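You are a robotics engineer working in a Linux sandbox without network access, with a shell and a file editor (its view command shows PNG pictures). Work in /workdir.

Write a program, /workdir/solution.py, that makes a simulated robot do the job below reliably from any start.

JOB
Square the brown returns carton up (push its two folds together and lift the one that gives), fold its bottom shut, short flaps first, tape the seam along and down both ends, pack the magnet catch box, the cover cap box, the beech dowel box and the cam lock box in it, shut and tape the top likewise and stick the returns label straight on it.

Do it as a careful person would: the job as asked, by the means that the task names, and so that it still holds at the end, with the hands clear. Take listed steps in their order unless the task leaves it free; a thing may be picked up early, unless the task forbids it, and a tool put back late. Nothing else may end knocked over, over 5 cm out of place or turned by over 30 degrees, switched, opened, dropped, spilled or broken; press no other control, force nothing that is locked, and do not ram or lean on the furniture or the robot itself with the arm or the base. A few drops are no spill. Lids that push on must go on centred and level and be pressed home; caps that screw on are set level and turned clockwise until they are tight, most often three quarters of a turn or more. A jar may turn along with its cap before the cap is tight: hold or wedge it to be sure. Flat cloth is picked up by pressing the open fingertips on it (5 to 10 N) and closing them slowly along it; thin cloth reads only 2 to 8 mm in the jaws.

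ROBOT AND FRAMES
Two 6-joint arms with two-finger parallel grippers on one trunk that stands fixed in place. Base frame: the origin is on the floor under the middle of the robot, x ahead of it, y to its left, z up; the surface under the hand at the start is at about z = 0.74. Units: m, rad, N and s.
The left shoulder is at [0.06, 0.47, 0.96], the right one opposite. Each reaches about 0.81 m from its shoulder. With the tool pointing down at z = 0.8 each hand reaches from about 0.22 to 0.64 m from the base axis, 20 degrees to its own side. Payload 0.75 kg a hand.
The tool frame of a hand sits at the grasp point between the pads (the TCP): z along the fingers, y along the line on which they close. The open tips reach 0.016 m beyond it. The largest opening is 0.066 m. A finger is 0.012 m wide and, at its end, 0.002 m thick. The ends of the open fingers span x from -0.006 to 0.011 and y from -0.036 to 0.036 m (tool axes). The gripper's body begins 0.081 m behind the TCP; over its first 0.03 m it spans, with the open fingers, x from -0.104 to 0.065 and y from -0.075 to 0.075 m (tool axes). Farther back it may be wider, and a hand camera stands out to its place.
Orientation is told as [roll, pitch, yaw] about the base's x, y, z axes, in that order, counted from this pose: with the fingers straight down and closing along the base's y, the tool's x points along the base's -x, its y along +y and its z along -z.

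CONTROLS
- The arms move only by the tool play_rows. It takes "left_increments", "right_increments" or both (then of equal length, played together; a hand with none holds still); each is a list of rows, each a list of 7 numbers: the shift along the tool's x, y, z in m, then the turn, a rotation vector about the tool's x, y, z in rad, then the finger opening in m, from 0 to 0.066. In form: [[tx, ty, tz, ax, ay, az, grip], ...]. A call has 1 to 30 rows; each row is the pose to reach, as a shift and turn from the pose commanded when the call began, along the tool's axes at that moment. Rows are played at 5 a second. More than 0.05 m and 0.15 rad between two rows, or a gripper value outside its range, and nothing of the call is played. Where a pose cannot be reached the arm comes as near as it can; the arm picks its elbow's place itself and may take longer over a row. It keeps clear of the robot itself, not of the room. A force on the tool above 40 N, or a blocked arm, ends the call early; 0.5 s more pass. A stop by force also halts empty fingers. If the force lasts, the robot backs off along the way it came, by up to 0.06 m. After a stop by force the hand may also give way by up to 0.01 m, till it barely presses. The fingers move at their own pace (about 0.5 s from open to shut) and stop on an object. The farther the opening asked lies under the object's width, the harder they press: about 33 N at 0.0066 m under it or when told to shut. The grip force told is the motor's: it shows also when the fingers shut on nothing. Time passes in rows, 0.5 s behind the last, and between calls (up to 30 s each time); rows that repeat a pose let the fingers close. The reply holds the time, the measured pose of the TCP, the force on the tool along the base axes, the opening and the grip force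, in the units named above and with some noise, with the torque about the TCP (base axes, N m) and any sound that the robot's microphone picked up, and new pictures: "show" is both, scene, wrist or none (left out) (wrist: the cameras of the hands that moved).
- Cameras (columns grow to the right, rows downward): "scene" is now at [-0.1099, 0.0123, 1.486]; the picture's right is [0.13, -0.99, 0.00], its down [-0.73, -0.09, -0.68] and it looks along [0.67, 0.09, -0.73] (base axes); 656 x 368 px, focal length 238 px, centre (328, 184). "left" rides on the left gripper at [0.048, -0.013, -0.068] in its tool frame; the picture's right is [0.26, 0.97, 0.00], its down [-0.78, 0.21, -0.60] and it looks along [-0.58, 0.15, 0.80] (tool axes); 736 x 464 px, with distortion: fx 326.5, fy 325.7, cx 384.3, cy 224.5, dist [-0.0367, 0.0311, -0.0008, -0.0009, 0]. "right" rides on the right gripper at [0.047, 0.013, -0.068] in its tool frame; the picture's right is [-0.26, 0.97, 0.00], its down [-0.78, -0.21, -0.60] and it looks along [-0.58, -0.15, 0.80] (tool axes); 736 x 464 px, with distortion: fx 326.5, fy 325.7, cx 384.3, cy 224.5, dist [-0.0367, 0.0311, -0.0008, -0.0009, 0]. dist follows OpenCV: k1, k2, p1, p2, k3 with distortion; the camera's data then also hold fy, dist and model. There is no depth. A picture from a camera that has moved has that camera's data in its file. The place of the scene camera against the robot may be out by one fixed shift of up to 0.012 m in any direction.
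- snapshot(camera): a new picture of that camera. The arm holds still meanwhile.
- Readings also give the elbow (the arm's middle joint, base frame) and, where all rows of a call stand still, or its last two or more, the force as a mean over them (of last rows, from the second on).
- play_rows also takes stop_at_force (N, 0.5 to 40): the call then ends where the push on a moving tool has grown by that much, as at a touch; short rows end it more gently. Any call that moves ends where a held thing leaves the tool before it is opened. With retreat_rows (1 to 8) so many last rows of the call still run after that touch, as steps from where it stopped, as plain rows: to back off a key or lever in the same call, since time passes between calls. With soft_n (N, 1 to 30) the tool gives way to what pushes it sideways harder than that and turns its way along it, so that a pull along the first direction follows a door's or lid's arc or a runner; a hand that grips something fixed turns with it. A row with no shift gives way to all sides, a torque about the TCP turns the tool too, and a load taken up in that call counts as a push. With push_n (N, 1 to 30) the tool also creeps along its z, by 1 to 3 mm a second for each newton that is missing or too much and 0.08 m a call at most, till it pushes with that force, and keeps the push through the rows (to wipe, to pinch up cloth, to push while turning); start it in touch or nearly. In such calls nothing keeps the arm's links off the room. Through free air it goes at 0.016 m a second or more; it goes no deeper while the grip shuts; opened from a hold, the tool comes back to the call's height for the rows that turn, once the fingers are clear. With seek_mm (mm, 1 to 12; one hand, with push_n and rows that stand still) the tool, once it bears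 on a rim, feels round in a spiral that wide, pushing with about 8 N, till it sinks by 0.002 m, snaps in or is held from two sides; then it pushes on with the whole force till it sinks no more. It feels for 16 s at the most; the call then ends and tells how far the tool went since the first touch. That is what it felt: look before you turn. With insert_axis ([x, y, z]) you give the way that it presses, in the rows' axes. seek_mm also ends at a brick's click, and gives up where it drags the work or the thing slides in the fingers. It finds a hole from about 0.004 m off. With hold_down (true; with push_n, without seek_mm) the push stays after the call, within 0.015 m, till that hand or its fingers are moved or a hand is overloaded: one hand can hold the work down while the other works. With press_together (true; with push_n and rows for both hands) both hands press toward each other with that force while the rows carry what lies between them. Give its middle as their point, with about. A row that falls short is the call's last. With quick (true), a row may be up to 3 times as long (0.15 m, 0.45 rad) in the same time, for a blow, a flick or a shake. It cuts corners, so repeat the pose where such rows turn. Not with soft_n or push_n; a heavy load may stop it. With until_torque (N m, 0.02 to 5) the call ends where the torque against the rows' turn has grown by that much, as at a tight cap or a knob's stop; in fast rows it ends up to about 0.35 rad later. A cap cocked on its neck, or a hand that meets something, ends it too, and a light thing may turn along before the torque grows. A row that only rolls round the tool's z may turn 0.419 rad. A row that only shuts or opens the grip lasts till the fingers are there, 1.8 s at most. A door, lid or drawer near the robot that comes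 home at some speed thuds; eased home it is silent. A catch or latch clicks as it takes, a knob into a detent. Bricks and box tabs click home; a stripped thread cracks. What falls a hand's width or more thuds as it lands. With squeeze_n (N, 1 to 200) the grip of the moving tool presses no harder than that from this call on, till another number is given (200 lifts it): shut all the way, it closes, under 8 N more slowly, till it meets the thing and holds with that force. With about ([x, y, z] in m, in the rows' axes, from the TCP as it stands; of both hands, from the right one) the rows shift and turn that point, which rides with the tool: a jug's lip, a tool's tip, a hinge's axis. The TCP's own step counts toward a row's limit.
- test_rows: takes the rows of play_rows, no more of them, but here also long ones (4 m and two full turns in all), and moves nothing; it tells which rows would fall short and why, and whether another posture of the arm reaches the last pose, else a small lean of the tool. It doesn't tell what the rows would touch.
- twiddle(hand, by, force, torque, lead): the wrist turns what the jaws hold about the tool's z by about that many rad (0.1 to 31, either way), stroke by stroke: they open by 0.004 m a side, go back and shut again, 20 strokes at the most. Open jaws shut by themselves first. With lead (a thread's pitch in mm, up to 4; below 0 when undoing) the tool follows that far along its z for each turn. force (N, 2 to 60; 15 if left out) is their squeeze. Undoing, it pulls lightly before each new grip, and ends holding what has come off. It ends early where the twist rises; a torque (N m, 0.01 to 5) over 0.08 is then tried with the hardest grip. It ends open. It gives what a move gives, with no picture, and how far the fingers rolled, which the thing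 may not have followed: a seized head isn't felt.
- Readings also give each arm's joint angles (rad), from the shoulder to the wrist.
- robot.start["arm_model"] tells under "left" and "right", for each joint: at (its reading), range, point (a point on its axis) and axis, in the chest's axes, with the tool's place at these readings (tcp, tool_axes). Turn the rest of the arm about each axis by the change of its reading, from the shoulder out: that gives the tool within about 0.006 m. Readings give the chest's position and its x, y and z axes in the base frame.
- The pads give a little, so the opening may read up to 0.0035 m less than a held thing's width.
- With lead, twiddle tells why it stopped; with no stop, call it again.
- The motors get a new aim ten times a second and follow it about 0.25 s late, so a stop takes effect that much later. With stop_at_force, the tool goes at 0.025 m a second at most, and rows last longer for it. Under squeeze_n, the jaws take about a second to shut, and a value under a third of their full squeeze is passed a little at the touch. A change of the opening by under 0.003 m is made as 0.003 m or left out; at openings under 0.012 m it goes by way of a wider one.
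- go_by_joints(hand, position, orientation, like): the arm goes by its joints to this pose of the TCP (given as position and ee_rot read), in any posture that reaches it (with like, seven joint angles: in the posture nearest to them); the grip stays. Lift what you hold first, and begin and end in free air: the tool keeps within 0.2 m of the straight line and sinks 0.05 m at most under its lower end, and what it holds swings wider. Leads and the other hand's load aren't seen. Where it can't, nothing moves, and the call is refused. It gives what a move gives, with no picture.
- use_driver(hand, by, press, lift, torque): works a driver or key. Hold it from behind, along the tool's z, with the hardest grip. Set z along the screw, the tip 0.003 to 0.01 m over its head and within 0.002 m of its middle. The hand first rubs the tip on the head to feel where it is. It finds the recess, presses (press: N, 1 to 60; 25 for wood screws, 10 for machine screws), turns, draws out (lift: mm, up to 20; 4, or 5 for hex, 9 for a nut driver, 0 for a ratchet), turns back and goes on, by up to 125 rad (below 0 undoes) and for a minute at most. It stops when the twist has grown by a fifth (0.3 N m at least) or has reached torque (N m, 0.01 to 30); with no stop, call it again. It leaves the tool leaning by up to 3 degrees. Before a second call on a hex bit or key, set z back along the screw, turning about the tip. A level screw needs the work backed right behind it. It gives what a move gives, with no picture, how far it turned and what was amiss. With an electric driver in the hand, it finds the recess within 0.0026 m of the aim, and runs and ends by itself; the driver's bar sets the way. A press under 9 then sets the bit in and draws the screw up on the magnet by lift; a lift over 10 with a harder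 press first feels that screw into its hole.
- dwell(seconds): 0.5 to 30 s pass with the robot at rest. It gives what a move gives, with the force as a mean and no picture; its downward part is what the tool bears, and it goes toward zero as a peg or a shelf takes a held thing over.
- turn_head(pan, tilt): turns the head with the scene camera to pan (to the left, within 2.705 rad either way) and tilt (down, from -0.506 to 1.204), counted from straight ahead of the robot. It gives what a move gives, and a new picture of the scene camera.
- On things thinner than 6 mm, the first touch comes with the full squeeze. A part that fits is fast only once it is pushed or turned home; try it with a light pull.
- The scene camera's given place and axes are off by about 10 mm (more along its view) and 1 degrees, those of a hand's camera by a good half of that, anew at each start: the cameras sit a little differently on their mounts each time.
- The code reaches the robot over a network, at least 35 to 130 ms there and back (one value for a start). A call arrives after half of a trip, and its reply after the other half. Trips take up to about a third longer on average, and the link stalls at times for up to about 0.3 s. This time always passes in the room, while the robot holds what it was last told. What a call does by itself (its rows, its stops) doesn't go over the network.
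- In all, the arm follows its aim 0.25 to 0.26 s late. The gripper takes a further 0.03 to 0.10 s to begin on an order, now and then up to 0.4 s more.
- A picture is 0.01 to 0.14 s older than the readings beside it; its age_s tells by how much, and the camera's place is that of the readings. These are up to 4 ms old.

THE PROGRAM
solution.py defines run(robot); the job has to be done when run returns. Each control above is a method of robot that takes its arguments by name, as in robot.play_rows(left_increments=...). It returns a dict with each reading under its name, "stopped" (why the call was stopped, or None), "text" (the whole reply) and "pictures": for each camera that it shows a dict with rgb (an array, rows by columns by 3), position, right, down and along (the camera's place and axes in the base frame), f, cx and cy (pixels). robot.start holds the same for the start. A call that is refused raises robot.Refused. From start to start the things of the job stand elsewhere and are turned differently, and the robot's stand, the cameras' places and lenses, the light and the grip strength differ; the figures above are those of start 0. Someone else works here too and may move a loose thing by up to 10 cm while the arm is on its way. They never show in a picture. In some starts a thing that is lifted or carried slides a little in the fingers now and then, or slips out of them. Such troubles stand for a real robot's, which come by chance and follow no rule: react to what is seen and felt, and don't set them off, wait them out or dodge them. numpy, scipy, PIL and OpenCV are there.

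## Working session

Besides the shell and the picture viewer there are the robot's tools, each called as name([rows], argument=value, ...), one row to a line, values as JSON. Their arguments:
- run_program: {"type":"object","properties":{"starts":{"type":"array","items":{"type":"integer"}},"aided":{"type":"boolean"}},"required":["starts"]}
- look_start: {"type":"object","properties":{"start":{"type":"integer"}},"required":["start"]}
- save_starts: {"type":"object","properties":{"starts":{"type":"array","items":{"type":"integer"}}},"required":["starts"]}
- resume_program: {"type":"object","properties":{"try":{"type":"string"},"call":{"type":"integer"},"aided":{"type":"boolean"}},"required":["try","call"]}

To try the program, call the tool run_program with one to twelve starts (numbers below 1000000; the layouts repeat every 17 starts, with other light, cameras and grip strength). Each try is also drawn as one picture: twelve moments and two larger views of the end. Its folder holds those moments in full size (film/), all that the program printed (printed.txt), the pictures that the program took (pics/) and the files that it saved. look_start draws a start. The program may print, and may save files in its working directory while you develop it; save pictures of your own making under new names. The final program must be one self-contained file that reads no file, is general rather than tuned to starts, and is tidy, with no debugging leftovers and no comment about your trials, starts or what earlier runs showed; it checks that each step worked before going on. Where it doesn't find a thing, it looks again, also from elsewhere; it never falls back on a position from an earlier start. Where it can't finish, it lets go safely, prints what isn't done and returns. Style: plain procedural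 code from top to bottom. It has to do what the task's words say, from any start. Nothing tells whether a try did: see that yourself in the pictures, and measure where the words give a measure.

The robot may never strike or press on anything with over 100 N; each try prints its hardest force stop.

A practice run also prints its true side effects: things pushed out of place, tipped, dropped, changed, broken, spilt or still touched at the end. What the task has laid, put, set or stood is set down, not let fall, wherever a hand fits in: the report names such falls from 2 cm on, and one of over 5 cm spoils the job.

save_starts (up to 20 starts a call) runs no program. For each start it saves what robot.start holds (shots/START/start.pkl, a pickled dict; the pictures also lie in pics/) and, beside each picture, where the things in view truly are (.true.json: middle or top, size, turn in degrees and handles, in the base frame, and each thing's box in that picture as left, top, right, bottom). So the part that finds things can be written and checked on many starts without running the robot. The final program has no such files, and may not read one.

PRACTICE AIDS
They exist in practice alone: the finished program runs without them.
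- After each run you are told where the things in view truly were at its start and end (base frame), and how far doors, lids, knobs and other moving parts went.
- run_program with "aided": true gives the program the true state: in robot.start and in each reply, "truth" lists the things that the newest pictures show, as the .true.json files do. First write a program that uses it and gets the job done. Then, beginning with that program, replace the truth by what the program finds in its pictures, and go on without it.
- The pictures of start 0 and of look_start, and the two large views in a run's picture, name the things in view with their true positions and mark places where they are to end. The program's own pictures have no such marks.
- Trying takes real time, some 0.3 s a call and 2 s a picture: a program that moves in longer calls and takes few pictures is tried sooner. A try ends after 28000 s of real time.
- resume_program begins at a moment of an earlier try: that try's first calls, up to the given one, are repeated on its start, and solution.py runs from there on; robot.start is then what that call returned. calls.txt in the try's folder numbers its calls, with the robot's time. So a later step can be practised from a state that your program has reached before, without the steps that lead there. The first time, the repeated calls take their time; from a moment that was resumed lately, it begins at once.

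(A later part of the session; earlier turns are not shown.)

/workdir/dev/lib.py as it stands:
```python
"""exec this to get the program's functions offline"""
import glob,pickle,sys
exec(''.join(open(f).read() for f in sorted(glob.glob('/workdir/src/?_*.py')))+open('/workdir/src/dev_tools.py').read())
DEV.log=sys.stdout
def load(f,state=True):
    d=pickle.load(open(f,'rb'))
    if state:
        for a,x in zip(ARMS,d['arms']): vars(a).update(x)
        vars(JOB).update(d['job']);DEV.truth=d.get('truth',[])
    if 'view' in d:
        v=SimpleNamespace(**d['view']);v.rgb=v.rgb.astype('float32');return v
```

```bash
cd /workdir && ls runs/088_start120 runs/088_start120/film; cat dev/u1.py; cat dev/sm; cat dev/build.py; cat dev/fake.py | head -80
```

```text
runs/088_start120:
calls.txt
ck_calibrate.pkl
ck_close_up_boxes.pkl
ck_end.pkl
ck_fold_shut.pkl
ck_fold_shut2.pkl
ck_look_round.pkl
ck_make_room.pkl
ck_open_top.pkl
ck_pack_boxes.pkl
ck_press_label.pkl
ck_put_board_back.pkl
ck_square_up.pkl
ck_stick_label.pkl
ck_tape_shut.pkl
ck_tape_shut2.pkl
ck_tidy_gun.pkl
ck_tidy_gun2.pkl
ck_turn_on_side.pkl
ck_turn_upright.pkl
ck_turn_upside_down.pkl
film
film.png
log.txt
pics
printed.txt
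rows.pkl
solution.py
v001s_.pkl
v002s_calibrate.pkl
v003l_calibrate.pkl
v004l_calibrate.pkl
v005l_calibrate.pkl
v006l_calibrate.pkl
v007l_calibrate.pkl
v008l_calibrate.pkl
v009l_calibrate.pkl
v010l_calibrate.pkl
v011l_calibrate.pkl
v012l_calibrate.pkl
v013r_calibrate.pkl
v014r_calibrate.pkl
v015r_calibrate.pkl
v016r_calibrate.pkl
v017r_calibrate.pkl
v018r_calibrate.pkl
v019r_calibrate.pkl
v020r_calibrate.pkl
v021r_calibrate.pkl
v022r_calibrate.pkl
v023s_calibrate.pkl
v024s_look_round.pkl
v025l_look_round.pkl
v026l_look_round.pkl
v027l_look_round.pkl
v028s_look_round.pkl
v029r_look_round.pkl
v030s_look_round.pkl
v031r_look_round.pkl
v032s_square_up.pkl
v033s_square_up.pkl
v034s_square_up.pkl
v035s_square_up.pkl
v036s_square_up.pkl
v037s_square_up.pkl
v038s_square_up.pkl
v039r_c.pkl
v040s_b.pkl
v041s_b.pkl
v042s_b.pkl
v043s_b.pkl
v044s_b.pkl
v045s_b.pkl
v046s_phi35.pkl
v047s_phi60.pkl
v048s_phi85.pkl
v049s_phi105.pkl
v050s_phi137.pkl
v051s_phi105.pkl
v052s_phi90.pkl
v053s_square_up.pkl
v054s_turn_upside_down.pkl
v055s_turn_upside_down.pkl
v056s_turn_upside_down.pkl
v057s_turn_upside_down.pkl
v058s_fold_shut.pkl
v059s_fold_shut.pkl
v060s_fold_shut.pkl
v061s_bent.pkl
v062s_fold_shut.pkl
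v063s_fold_shut.pkl
v064s_bent.pkl
v065s_fold_shut.pkl
v066s_tape_shut.pkl
v067s_tape_shut.pkl
v068r_tape_shut.pkl
v069r_tape_shut.pkl
v070r_tape_shut.pkl
v071r_seat.pkl
v072s_tape_shut.pkl
v073r_seat.pkl
v074s_tape_shut.pkl
v075s_tape_shut.pkl
v076s_tape_shut.pkl
v077r_seat.pkl
v078s_b.pkl
v079r_tidy_gun.pkl
v080s_tidy_gun.pkl
v081s_turn_on_side.pkl
v082s_turn_on_side.pkl
v083s_turn_on_side.pkl
v084s_turn_on_side.pkl
v085s_turn_on_side.pkl
v086s_turn_on_side.pkl
v087s_turn_upright.pkl
v088s_turn_upright.pkl
v089s_open_top.pkl
v090s_open_top.pkl
v091s_open_top.pkl
v092s_bent.pkl
v093s_open_top.pkl
v094l_pack_boxes.pkl
v095l_pack_boxes.pkl
v096l_pack_boxes.pkl
v097l_pack_boxes.pkl
v098l_pack_boxes.pkl
v099l_pack_boxes.pkl
v100s_pack_boxes.pkl
v101s_pack_boxes.pkl
v102l_pack_boxes.pkl
v103l_pack_boxes.pkl
v104l_pack_boxes.pkl
v105l_pack_boxes.pkl
v106l_pack_boxes.pkl
v107s_pack_boxes.pkl
v108s_pack_boxes.pkl
v109l_pack_boxes.pkl
v110l_pack_boxes.pkl
v111l_pack_boxes.pkl
v112l_pack_boxes.pkl
v113l_pack_boxes.pkl
v114s_pack_boxes.pkl
v115s_pack_boxes.pkl
v116l_pack_boxes.pkl
v117l_pack_boxes.pkl
v118l_pack_boxes.pkl
v119l_pack_boxes.pkl
v120l_pack_boxes.pkl
v121s_pack_boxes.pkl
v122s_pack_boxes.pkl
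v123l_pack_boxes.pkl
v124l_pack_boxes.pkl
v125s_close_up_boxes.pkl
v126r_closed.pkl
v127s_close_up_boxes.pkl
v128l_closed.pkl
v129s_fold_shut2.pkl
v130s_fold_shut2.pkl
v131s_fold_shut2.pkl
v132s_fold_shut2.pkl
v133s_fold_shut2.pkl
v134s_fold_shut2.pkl
v135s_fold_shut2.pkl
v136s_fold_shut2.pkl
v137s_fold_shut2.pkl
v138s_fold_shut2.pkl
v139s_fold_shut2.pkl
v140s_fold_shut2.pkl
v141s_fold_shut2.pkl
v142s_bent.pkl
v143s_fold_shut2.pkl
v144s_fold_shut2.pkl
v145s_bent.pkl
v146s_fold_shut2.pkl
v147s_tape_shut2.pkl
v148s_tape_shut2.pkl
v149s_tape_shut2.pkl
v150s_tape_shut2.pkl
v151r_tape_shut2.pkl
v152r_tape_shut2.pkl
v153r_tape_shut2.pkl
v154r_seat.pkl
v155s_tape_shut2.pkl
v156r_seat.pkl
v157s_tape_shut2.pkl
v158s_tape_shut2.pkl
v159s_tape_shut2.pkl
v160r_seat.pkl
v161s_b.pkl
v162r_tidy_gun2.pkl
v163s_tidy_gun2.pkl
v164s_stick_label.pkl
v165r_stick_label.pkl
v166r_stick_label.pkl
v167s_stick_label.pkl
v168s_stick_label.pkl
v169l_stick_label.pkl
v170l_laid.pkl
v171l_left.pkl
v172s_press_label.pkl
v173r_press_label.pkl
v174r_press_label.pkl

runs/088_start120/film:
00_0s.png
01_344s.png
02_684s.png
03_918s.png
04_1103s.png
05_1226s.png
06_1314s.png
07_1382s.png
08_1489s.png
09_1501s.png
10_1562s.png
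11_1701s.png
exec(open('/workdir/dev/lib.py').read())
ims=[]
for f in sys.argv[1:]:
    v=load(glob.glob(f)[0]);ims.append(cv2.resize(v.rgb.astype('uint8'),(512,322),interpolation=cv2.INTER_AREA))
n=3 if len(ims)>4 else 2
while len(ims)%n: ims.append(ims[0]*0)
cv2.imwrite('/workdir/dev/v.png',np.vstack([np.hstack(ims[k:k+n]) for k in range(0,len(ims),n)])[...,::-1])
#!/bin/bash
# sm run: steps reached and troubles of every start
for d in /workdir/runs/$1_start*; do echo "## $(basename $d): $(grep '^== ' $d/log.txt | tail -1 | cut -c4-50)"; awk '/^== /{s=$2} /TROUBLE|LOST|FAILED|WRONG/{print "  " s ":" $0}' $d/log.txt | sed 's/ (the readings are from after.*//; s/  */ /g' | cut -c1-${2:-170}; done
"""build.py exp.py [-r ck.pkl] [-f first] [-l last]: dev build;  build.py --final: the clean program"""
import argparse,glob,pickle,base64,zlib,re
a=argparse.ArgumentParser();a.add_argument('exp',nargs='?');a.add_argument('-r');a.add_argument('-f');a.add_argument('-l');a.add_argument('-c',type=int);a.add_argument('--final',action='store_true');a.add_argument('-o',default='/workdir/solution.py')
a=a.parse_args()
parts=[f for f in sorted(glob.glob('/workdir/src/?_*.py'))]
s=''.join(open(f).read() for f in parts)
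if a.final:
    s=''.join(l for l in s.splitlines(True) if not l.rstrip().endswith('#D'))
    s=re.sub(r'\n{4,}','\n\n\n',s).rstrip()+'\n'
else:
    ck=''
    if a.r:
        d=pickle.load(open(a.r,'rb'));d.pop('view',0);d.pop('pic',0);d.setdefault('calls',a.c);d.setdefault('name','');b=pickle.dumps(d);ck=base64.b64encode(zlib.compress(b)).decode();print('resume',a.r.split('/')[-2],'call',pickle.loads(b)['calls'])
    s+=open('/workdir/src/dev_tools.py').read()+'RESUME, FIRST, LAST = %r, %r, %r\n'%(ck,a.f,a.l)
    s+=open(a.exp).read() if a.exp else 'def run(robot): dev_run(robot, [s for s, _ in STEPS])\n'
compile(s,'solution.py','exec');open(a.o,'w').write(s)
"""A kinematic stand-in for the robot: arms go where they are aimed."""
import time
CLOCK=[0.0]
def fake_send(arms,tracks,**o):
    CLOCK[0]+=0.2*len(tracks[0])+0.6
    for a,t in zip(arms,tracks): a.sent=t[-1]; a.q=a.aim; a.pose=tool_at(a,a.q); a.width=a.grip
send=fake_send
def go_by_joints(arm,q): pass
def peek(*a): pass
def take(r): pass
def look(arm=None): return None
JOB.robot=SimpleNamespace(dwell=lambda **k:None)
def see_carton(loose=1,others=()): note_carton(JOB.stand,JOB.roll); return 0.0
def see_gun_in_hand(**k): pass
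def wrist_torque(): return 0.6
def label_slip(v): return np.eye(4)
_ct=cut_tape
def cut_tape():
    CUT[0]=True;_ct();CUT[0]=False
CUT=[False]
def see_flat(near=None): return JOB.flat if near is None else near
_drag=drag_flat
def drag_flat(flat,goal): _drag(flat,goal); JOB.flat=goal
def sight_gun(view,gun,*a,**k): return gun
def sight_box(view,box,*a,**k): return box
def sight_label(view,l,*a,**k): return l
def box_in_hand(hold): return hold
def heard(s): return s=="rip" or CUT[0]
def survey_boxes(names,place):
    if names: assert look_at_ok(LEFT,vec(*place[:2],TABLE+0.04),0.36),'no survey view'
def look_at_ok(arm,target,d):
    global look
    look=lambda arm=None:1
    r=look_at(arm,target,d)
    look=lambda arm=None:None
    return r
def find_label(): assert look_at_ok(RIGHT,JOB.label[:3,3],0.3),'no label view'
def find_gun():
    assert look_at_ok(RIGHT,put(JOB.gun,GUN_MIDDLE-0.04*X),0.3),'no gun view'
def look_round():
    survey_boxes(['x'],JOB.board[:2,3]);park(LEFT);find_label();find_gun();park(RIGHT)
def feel(*legs): pass
_bt=between_tips
def between_tips(poses):
    v=_bt(poses)
    return v*(1-0.05*(v[2]<-0.045))
def find_board(): return SimpleNamespace(rgb=np.tile(vec(50,70,120).astype('float32'),(368,656,1)),camera=load('/workdir/runs/074_start3/v023s_look_round.pkl',False).camera,lens=np.array([[238,0,328],[0,238,184],[0,0,1.]]),distortion=np.zeros(5))
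_sh=shove
def shove(planned,check,what):
    _sh(planned,check,what)
    if what=='board': imagine_board(pose((planned[1][2]-planned[1][1])[:3,3])@pose(-0.013*unit((planned[1][2]-planned[1][1])[:3,3])))
def tape_runs():
    JOB.heard='rip rip'; return not CUT[0]
```

```bash
cd /workdir && cat src/h_pack.py
```

```text
# ---------------------------------------------------------------- packing

# A box's frame lies under its middle, with x along its length. On its top is a white sticker with a coloured count.
BOX, STICKER, BOARD = vec(0.072, 0.048, 0.036), vec(0.0284, 0.0151), vec(0.2, 0.19, 0.009)
BOX_LOW, BOX_HIGH = BOX * (-0.5, -0.5, 0), BOX * (0.5, 0.5, 1)
BOX_GRIP = fingers((0, 0, BOX[2] - 0.012), 0, 18)
BOX_INKS = {"magnet catch box": (0.8, -0.33, -0.47), "cover cap box": (-0.7, 0.0, 0.7),
            "beech dowel box": (-0.5, 0.8, -0.3), "cam lock box": (0.6, 0.2, -0.8)}
FLOOR = 0.007

# The boxes lie two by two about the carton's middle, where the short flaps can swing down past them.
SLOTS = [(-1, -1), (1, -1), (-1, 1), (1, 1)]


def spot_board(view):
    """The pose of the board under the boxes, or None."""
    blue = hue(view) < 0.2
    parts = [(~blue, within(BOARD / 2 - 0.003)), (blue, within(BOARD / 2 + 0.004, 0.016)), (~blue, within(BOARD / 2 - 0.02, 0.017))]
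    (score, board), = spot(view, parts, (0.45, 0.22), 0.3, TABLE + BOARD[2], 0.004, range(-90, 90, 3))
    log("    board %.2f" % score, fmt(board[:2, 3], 1, 3), round(yaw_of(board)), (true("returns board") or {}).get("centre"), (true("returns board") or {}).get("yaw"))  #D
    return board if score > 0.8 else None


def board_blocks(board):
    return [block(board, (-0.1, -0.1, -BOARD[2]), (0.1, 0.1, 0))]


def note_board(board):
    JOB.board, JOB.blocks["board"] = board, board_blocks(board)


def find_board():
    for _ in range(3):
        view = look()
        board = spot_board(view)
        if board is not None:
            note_board(board)
            sight_board(view)
            return view
        park(LEFT, RIGHT)
    raise Trouble("the board with the boxes is not to be seen")


def sight_board(view):
    """Fits the board's outline, and notes its pose where that fits well."""
    fits = [fit_rigid(view, hue(view), JOB.board @ spin(Z, turn), rectangle(-BOARD[:2] / 2, BOARD[:2] / 2),
                      (0.02, 0.02, 0.002, 0.003, 0.003, 0.1), 0.02, 0.15) for turn in (0, 90)]
    board, share = max(fits, key=lambda each: each[1])
    log("    board fit %.2f" % share, fmt(board[:3, 3], 1, 3), round(yaw_of(board)))  #D
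    if share > 0.6:
        note_board(on_table(*board[:2, 3], yaw_of(board)) @ shift(z=BOARD[2]))


def board_edges():
    """Frames amid the board's edges, just over the table, with x toward its middle."""
    return [JOB.board @ spin(Z, turn) @ shift(-BOARD[:2].mean() / 2, 0, 0.007 - BOARD[2]) for turn in range(0, 360, 90)]


def plan_board_shove(edge, length):
    return plan_shove([edge], length, (15, 8, 22, 0, -8, -16), "board", *BOX_INKS)


def shove_board(edge, length):
    def check_stayed():
        find_board()
        if apart(JOB.board, before) > 0.024:
            raise Lost("the board has been moved")

    before = JOB.board
    shove(plan_board_shove(edge, length), check_stayed, "board")
    find_board()
    JOB.board_moved = JOB.board_moved + (JOB.board - before)[:3, 3]
    log("   board shoved", fmt(length * edge[:2, 0], 1000, 0), fmt((JOB.board - before)[:2, 3], 1000, 0))  #D
    if len(JOB.packed) < len(BOX_INKS):
        survey_boxes([name for name in BOX_INKS if name not in JOB.packed], JOB.board[:3, 3])
        park(LEFT)


def imagine_board(moved):
    """Notes the board and the boxes on it as they would stand after a move."""
    note_board(moved @ JOB.board)
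    for name in set(JOB.boxes) & set(JOB.blocks):
        note_box(name, moved @ JOB.boxes[name])


def note_box(name, box):
    JOB.boxes[name], JOB.blocks[name] = box, [block(box, BOX_LOW, BOX_HIGH)]


def sight_box(view, box, sizes=(0.01, 0.01, 0.005, 0.004, 0.004, 0.2), reach=0.007, least=0.6):
    """Fits the sticker of a box. Gives the box's pose, or None."""
    top, share = fit_rigid(view, -hue(view), box @ shift(z=BOX[2]), rectangle(-STICKER, STICKER), sizes, reach, 0.1)
    log("    box", fmt(twist_of(inverse(box) @ top @ shift(z=-BOX[2])), 1000), "%.2f" % share)  #D
    return top @ shift(z=-BOX[2]) if share > least else None


def ink_of(view, box):
    """The colour of the count on a box's sticker, against that of the name, which is black and takes more ink."""
    reach = STICKER * (0.8, 0.78)
    pixels = project(view, put(box, corners((*-reach, BOX[2]), (*reach, BOX[2]), 40)[::40])).reshape(40, 40, 2)
    colours = np.stack([np.nan_to_num(sample(view.rgb[..., k], pixels)) for k in range(3)], axis=-1)
    taken = np.percentile(colours, 80, axis=(0, 1)) - colours
    lines = [(half * (half.max(axis=-1, keepdims=True) > 15)).sum(axis=(0, 1)) + 1 for half in (taken[:, :19], taken[:, 21:])]
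    count, name = sorted(lines, key=sum)
    log("     lines", count.round(), name.round())  #D
    return unit(name / name.sum() - count / count.sum() + 1e-9)


def boxes_in(view, centre, height):
    """The boxes that show with their tops at about a height."""
    tone = hue(view)
    parts = [((tone > 0.12) & (tone < 0.62), within(STICKER)), (tone > 0.7, within(STICKER + 0.001, 0.006))]
    boxes = [sight_box(view, top @ shift(z=-BOX[2]), (0.01, 0.01, 0.008, 0.03, 0.03, 0.2), 0.004, 0.8)
             for score, top in spot(view, parts, centre, 0.22, height, 0.002, range(-90, 90, 6), 6) if score > 0.6]
    return [box for box in boxes if box is not None]


def apart(A, B):
    return np.linalg.norm((A - B)[:2, 3])


def in_carton(box):
    return "carton" in JOB.blocks and np.all(np.abs(put(inverse(JOB.stand), box[:3, 3])[:2]) < (LENGTH / 2, WIDTH / 2))


def survey_boxes(wanted, place):
    """Finds the boxes that are not yet packed, at least the wanted ones, and tells them apart by print and last place."""
    names, seen = [name for name in BOX_INKS if name not in JOB.packed], []
    for attempt in range(7):
        centre = (place, JOB.board[:3, 3])[attempt % 2][:2]
        view = look_at(LEFT, vec(*centre, TABLE + 0.04), 0.36, attempt)
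        if view is None:
            continue
        sight_board(view)
        for box in boxes_in(view, centre, TABLE + BOX[2] + 0.008):
            log("    ink", fmt(ink_of(view, box), 1, 2), fmt(box[:3, 3], 1, 3))  #D
            same = [inks for other, inks in seen if apart(box, other) < 0.03]
            if not in_carton(box):
                seen = [each for each in seen if apart(box, each[0]) >= 0.03] + [(box, sum(same, [ink_of(view, box)]))]
        fits = [[np.mean(inks, axis=0) @ unit(BOX_INKS[name]) + (name in JOB.boxes and apart(box, JOB.boxes[name]) < 0.012)
                 for box, inks in seen] for name in names]
        found = {names[row]: seen[column][0] for row, column in zip(*linear_sum_assignment(fits, maximize=True))}
        if len(found) == len(names) or (attempt > 2 and all(name in found for name in wanted)):
            for name, box in found.items():
                note_box(name, box)
            return
    raise Trouble("a box is not to be seen")


def way_into(stand, slot, tilt):
    """A box's poses from above the flaps to against a long wall, and down along it.

    It pushes the carton a little way, so that it is sure to lie against the wall: the two rows only just fit.
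    """
    along, across = slot
    x, tilt = 0.033 * along, -along * tilt
    stops = [(0, 0.015, 0.195, 25), (0, 0.024, 0.11, 15), (0.3 * x, 0.028, 0.058, tilt), (x, 0.032, 0.054, tilt),
             (x, 0.046, 0.054, tilt), (x, 0.0455, 0.03, tilt), (x, 0.0455, FLOOR + 0.002, tilt)]
    return [stand @ shift(x, across * y, z) @ spin(Y, tilted) @ spin(Z, 90 * across) for x, y, z, tilted in stops]


def plan_packing(stand, slot, hold=BOX_GRIP):
    return best_plan(LEFT, [[box @ hold for box in way_into(stand, slot, tilt)] for tilt in (8, 6, 11, 4)], FURNITURE)


def box_in_hand(hold):
    """The tool's pose in the frame of the box that it holds."""
    view = look(LEFT)
    if abs(LEFT.width - BOX[1]) > 0.005:
        raise Lost("the box is not between the fingers")
    tool = view.camera @ inverse(eye_in_tool(LEFT))
    box = sight_box(view, tool @ inverse(hold), (0.01, 0.002, 0.005, 0.02, 0.15, 0.03))
    return hold if box is None else inverse(box) @ tool


def spread_carton(stand):
    """The blocks of the carton as it stands for packing."""
    return carton_blocks(carton_at(stand, UPRIGHT), 0, np.array([(SPREAD, SPREAD, 0, 0), (90, 90, 90, 90)]))


def plan_picking(name, stand):
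    """The way down to a box from well clear of the carton. Where room is short, the fingers may come a little askew."""
    away = unit((JOB.boxes[name] - stand)[:3, 3] * (1, 1, 0))
    near = np.clip((0.28 - apart(JOB.boxes[name], stand)) / 0.08, 0, 1)
    stops = [pose(near * (out * away + up * Z) + height * Z)
             for out, up, height in ((0.05, 0.08, 0.07), (0.02, 0.04, 0.07), (0, 0, 0.07), (0, 0, 0.03), (0, 0, 0))]
    plans = [[stop @ JOB.boxes[name] @ spin(Z, turn + twist) @ BOX_GRIP for stop in stops]
             for twist in (0, 5, -5, 9, -9) for turn in (0, 180)]
    return best_plan(LEFT, plans, obstacles("carton") + spread_carton(stand), 0.4)


def pick_box(name, just_seen):
    """Glare may hide the sticker from close by; a box that was just seen twice in one place is then taken there."""
    score, plan, posture = plan_picking(name, JOB.stand)
    log("   picking", name, round(score, 2))  #D
    if score <= 0:
        raise Trouble(f"the left arm finds no way to the {name}")
    LEFT.grip, JOB.picking = OPEN, (plan, posture)
    swing(LEFT, plan[0], posture)
    move(LEFT, plan[1])
    *stops, hold = (inverse(JOB.boxes[name]) @ T for T in plan[2:])
    close_in(LEFT, JOB.boxes[name], hold, lambda view, box: either(sight_box(view, box), box if just_seen else None), stops)
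    set_grip(LEFT, 0.0, squeeze_n=18)
    del JOB.blocks[name]
    LEFT.holds, LEFT.held, LEFT.load = name, put(inverse(BOX_GRIP), corners(BOX_LOW, BOX_HIGH)), (0.08, np.zeros(3))
    move(LEFT, raised(LEFT.goal, 0.06))
    hold = box_in_hand(BOX_GRIP)
    move(LEFT, *plan[1::-1])
    return hold


def put_box_back():
    """Sets the held box down where it was taken from."""
    plan, posture = JOB.picking
    swing(LEFT, plan[0], posture)
    move(LEFT, *plan[1:], speed=0.06)
    set_grip(LEFT, OPEN)
    empty_hand(LEFT)
    move(LEFT, *plan[-2::-1])


def come_over(slot):
    """Brings the held box over the carton, and makes sure that the carton is still under it. Gives the way in."""
    see_carton()
    for _ in range(3):
        score, plan, posture = plan_packing(JOB.stand, slot)
        log("   packing", round(score, 2))  #D
        if score <= 0:
            break
        swing(LEFT, plan[0], posture)
        if see_carton() < 0.006:
            return plan
    raise Trouble("the left arm finds no way into the carton")


def put_box(slot, hold):
    """Lowers the held box into its slot."""
    plan = come_over(slot)
    boxes = [T @ inverse(BOX_GRIP) for T in plan]
    move(LEFT, plan[1], boxes[2] @ hold, speed=0.08)
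    if miss(LEFT)[2] > 0.009:
        move(LEFT, *plan[1::-1])
        raise Trouble("something is in a box's way into the carton")
    for farther in (0.0, 0.005, 0.01):
        hold, wall = box_in_hand(hold), pose(farther * slot[1] * JOB.stand[:3, 1])
        move(LEFT, boxes[3] @ hold, speed=0.04)
        settle(LEFT)
        move(LEFT, wall @ boxes[4] @ hold, speed=0.02)
        move(LEFT, *[wall @ boxes[5] @ hold] * 2, speed=0.03)
        if (LEFT.pose @ inverse(box_in_hand(hold)) - boxes[5])[2, 3] < 0.007:
            break
        move(LEFT, boxes[3] @ hold, speed=0.04)
    else:
        move(LEFT, *plan[2::-1])
        raise Trouble("a box does not go down into the carton")
    move(LEFT, wall @ boxes[6] @ hold, speed=0.03)
    set_grip(LEFT, BOX[1] + 0.004)
    JOB.packed.append(LEFT.holds)
    empty_hand(LEFT)
    move(LEFT, wall @ boxes[5] @ hold, plan[3], speed=0.05)
    move(LEFT, *plan[2::-1])


def pack_box(name, slot):
    steady = False
    for _ in range(6):
        try:
            return put_box(slot, pick_box(name, steady))
        except Lost as why:
            log("   LOST", why)  #D
            before = JOB.boxes[name][:3, 3]
            place = LEFT.pose[:3, 3] if LEFT.holds else before
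            if LEFT.holds and in_carton(LEFT.pose) and place[2] < TABLE + LONG_WALL + FLAP:
                JOB.packed.append(name)
                empty_hand(LEFT)
                return move(LEFT, *plan_packing(JOB.stand, slot)[1][2::-1])
            empty_hand(LEFT)
            survey_boxes([name], place)
            steady = np.linalg.norm(JOB.boxes[name][:3, 3] - before) < 0.005
    raise Trouble(f"the {name} cannot be held")


def plan_closing_up(stand, side):
    """The merit, plan, posture and arm for open fingers to push the two boxes at one end toward the middle."""
    end = stand @ spin(Z, 90 - 90 * side)
    stops = ((0.066, 0.2), (0.066, 0.12), (0.069, 0.052), (0.075, 0.036), (0.059, 0.036))
    plans = [[end @ fingers((x, 0, z), 0, *stance) for x, z in stops] for stance in ((25, 0), (22, 180))]
    return max(((*best_plan(arm, plans, FURNITURE), arm) for arm in ARMS), key=lambda each: each[0])


def close_up_boxes():
    """Pushes the boxes together, so that the short flaps can swing down past them."""
    for side in (1, -1):
        see_carton()
        score, plan, posture, arm = plan_closing_up(JOB.stand, side)
        log("   closing up", arm.name, round(score, 2))  #D
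        if score <= 0:
            raise Trouble("the arms find no way into the carton")
        park(RIGHT if arm is LEFT else LEFT)
        arm.grip = OPEN
        swing(arm, plan[0], posture)
        move(arm, *plan[1:3], speed=0.08)
        settle(arm)
        move(arm, *plan[3:], plan[-1], speed=0.02)
        peek("closed", arm)  #D
        move(arm, *plan[2::-1], speed=0.1)
        park(arm)
```

View /workdir/runs/088_start120/film.png

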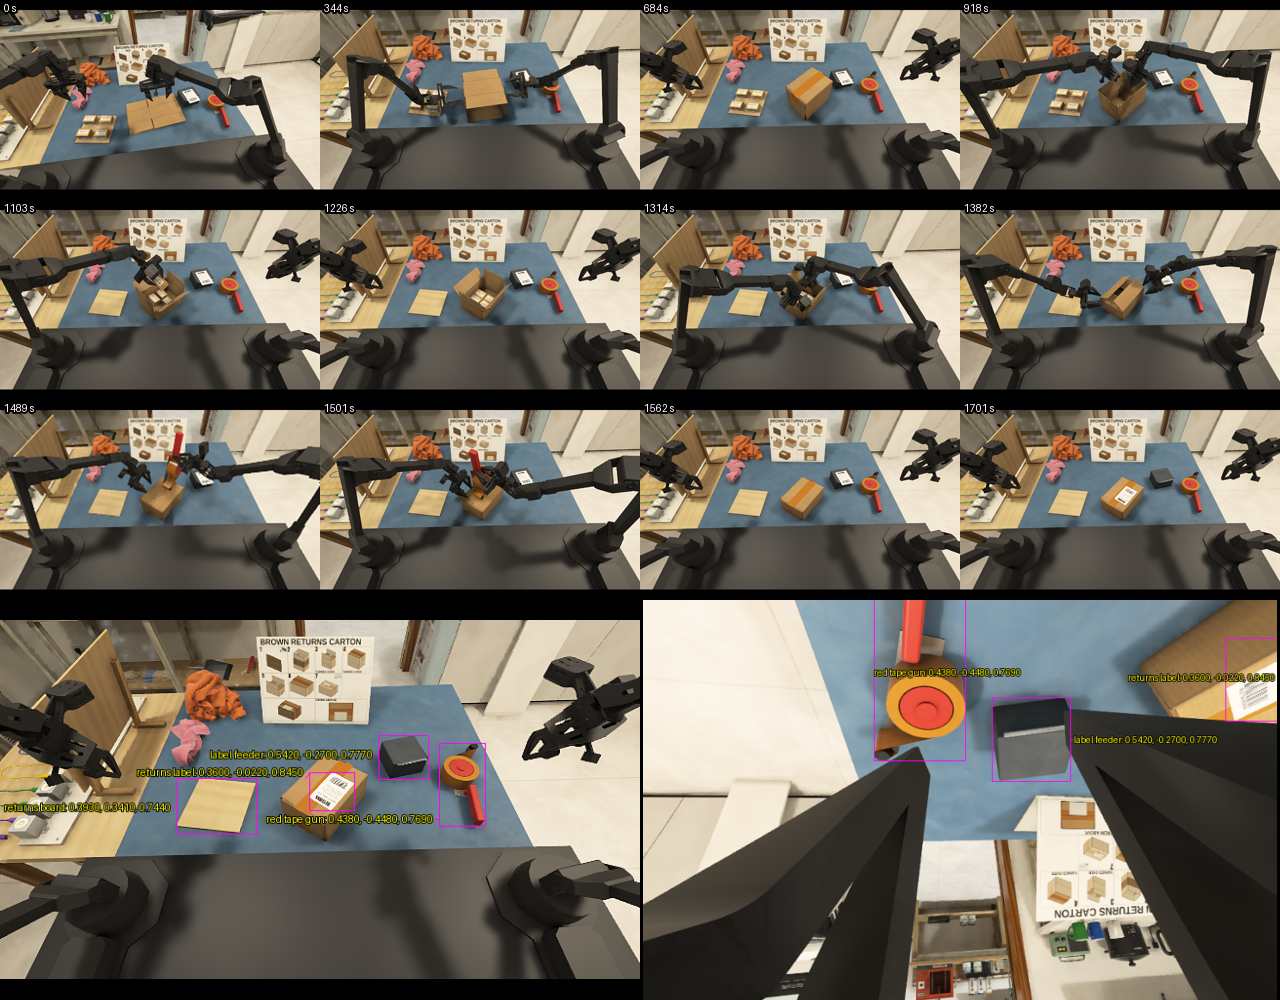

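```bash
cd /workdir && cat runs/088_start120/printed.txt | tail -30 | cut -c1-250; ls runs/088_start120/pics | tail -5; tail -5 runs/088_start120/calls.txt
```

```text
873_scene.png
874_right.json
874_right.png
909_right.json
909_right.png
873 1694.0 s play_rows
874 1696.3 s play_rows
875 1696.4 s snapshot
876 1700.1 s play_rows
877 1700.9 s go_by_joints
```

```bash
cd /workdir && cat > dev/ends.py <<'EOF'
"""ends.py RUN: crops of the carton in the last film picture of each start"""
import sys,glob,cv2,numpy as np
ims=[]
for d in sorted(glob.glob('/workdir/runs/%s_start*'%sys.argv[1])):
    f=sorted(glob.glob(d+'/film/*.png'))[-1]
    im=cv2.imread(f)
    h,w=im.shape[:2]
    c=im[int(h*.28):int(h*.72),int(w*.33):int(w*.67)]
    c=cv2.resize(c,(426,310),interpolation=cv2.INTER_CUBIC)
    cv2.putText(c,d.split('start')[-1],(4,18),0,0.6,(0,255,255),2)
    ims.append(c)
while len(ims)%3: ims.append(ims[0]*0)
cv2.imwrite('/workdir/dev/v.png',np.vstack([np.hstack(ims[k:k+3]) for k in range(0,len(ims),3)]))
print(h,w)
EOF
python3 dev/ends.py 088
```

```text
400 640
```

View /workdir/dev/v.png

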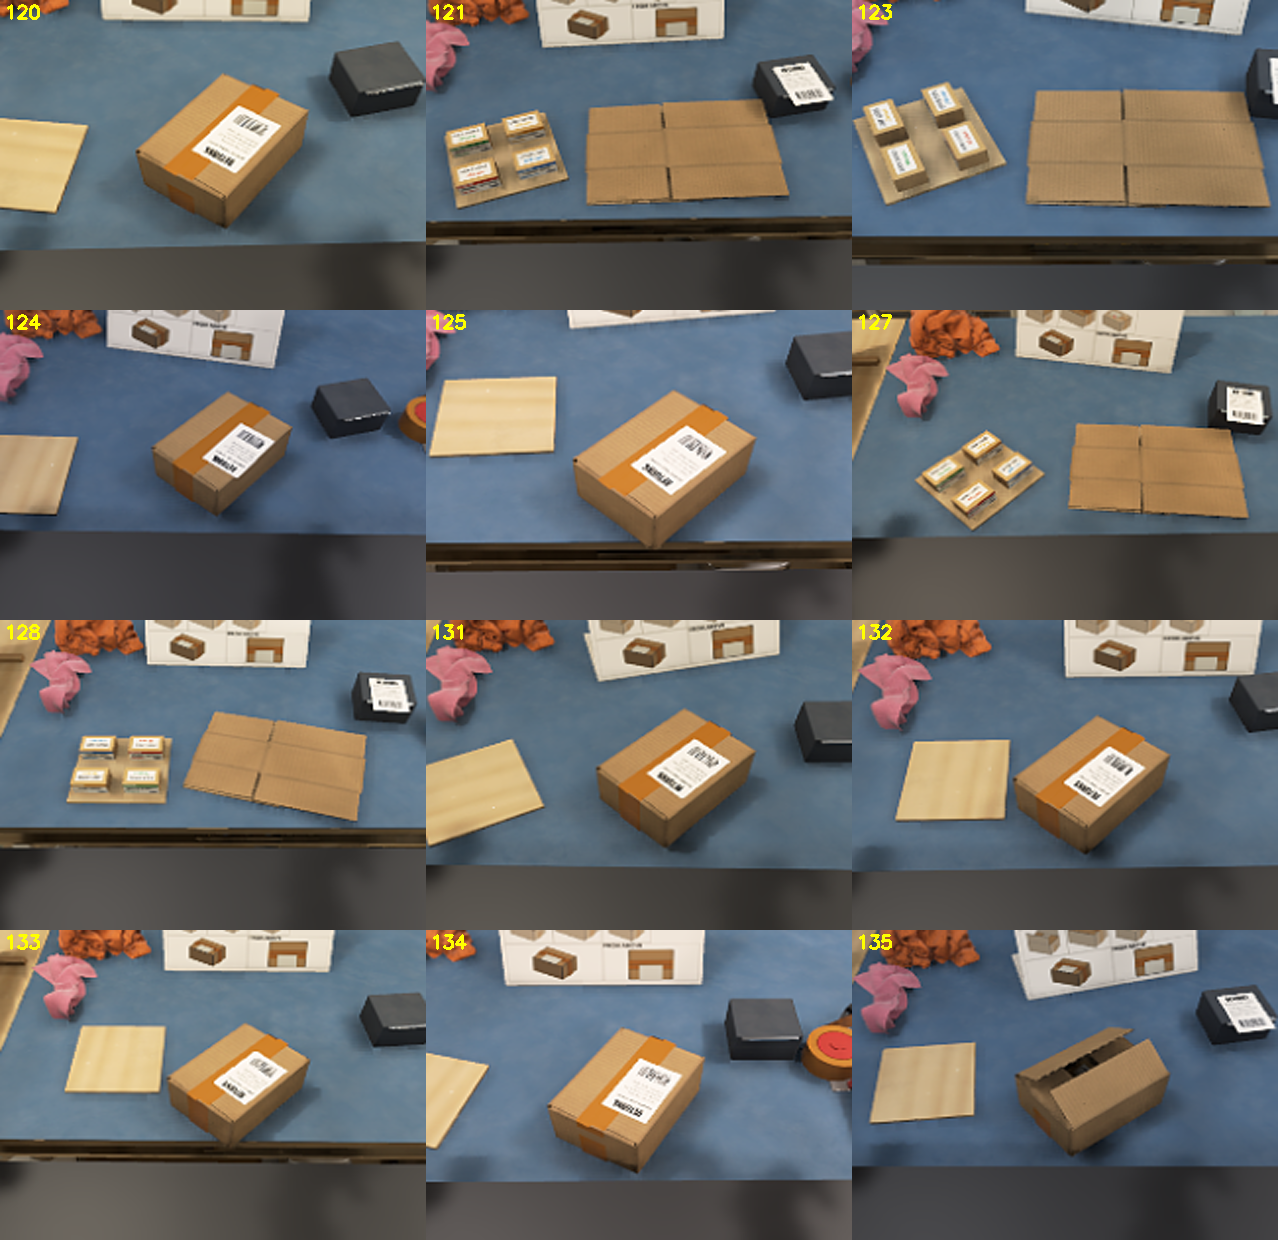

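```bash
cd /workdir; python3 - <<'EOF'
import cv2,glob
im=cv2.imread('/workdir/runs/088_start120/pics/909_right.png');print(im.shape)
im=cv2.imread('/workdir/runs/088_start120/film/11_1701s.png')
c=im[20:130,240:390]
cv2.imwrite('/workdir/dev/v.png',cv2.resize(c,None,fx=7,fy=7,interpolation=cv2.INTER_CUBIC))
EOF
```

```text
(464, 736, 3)
```

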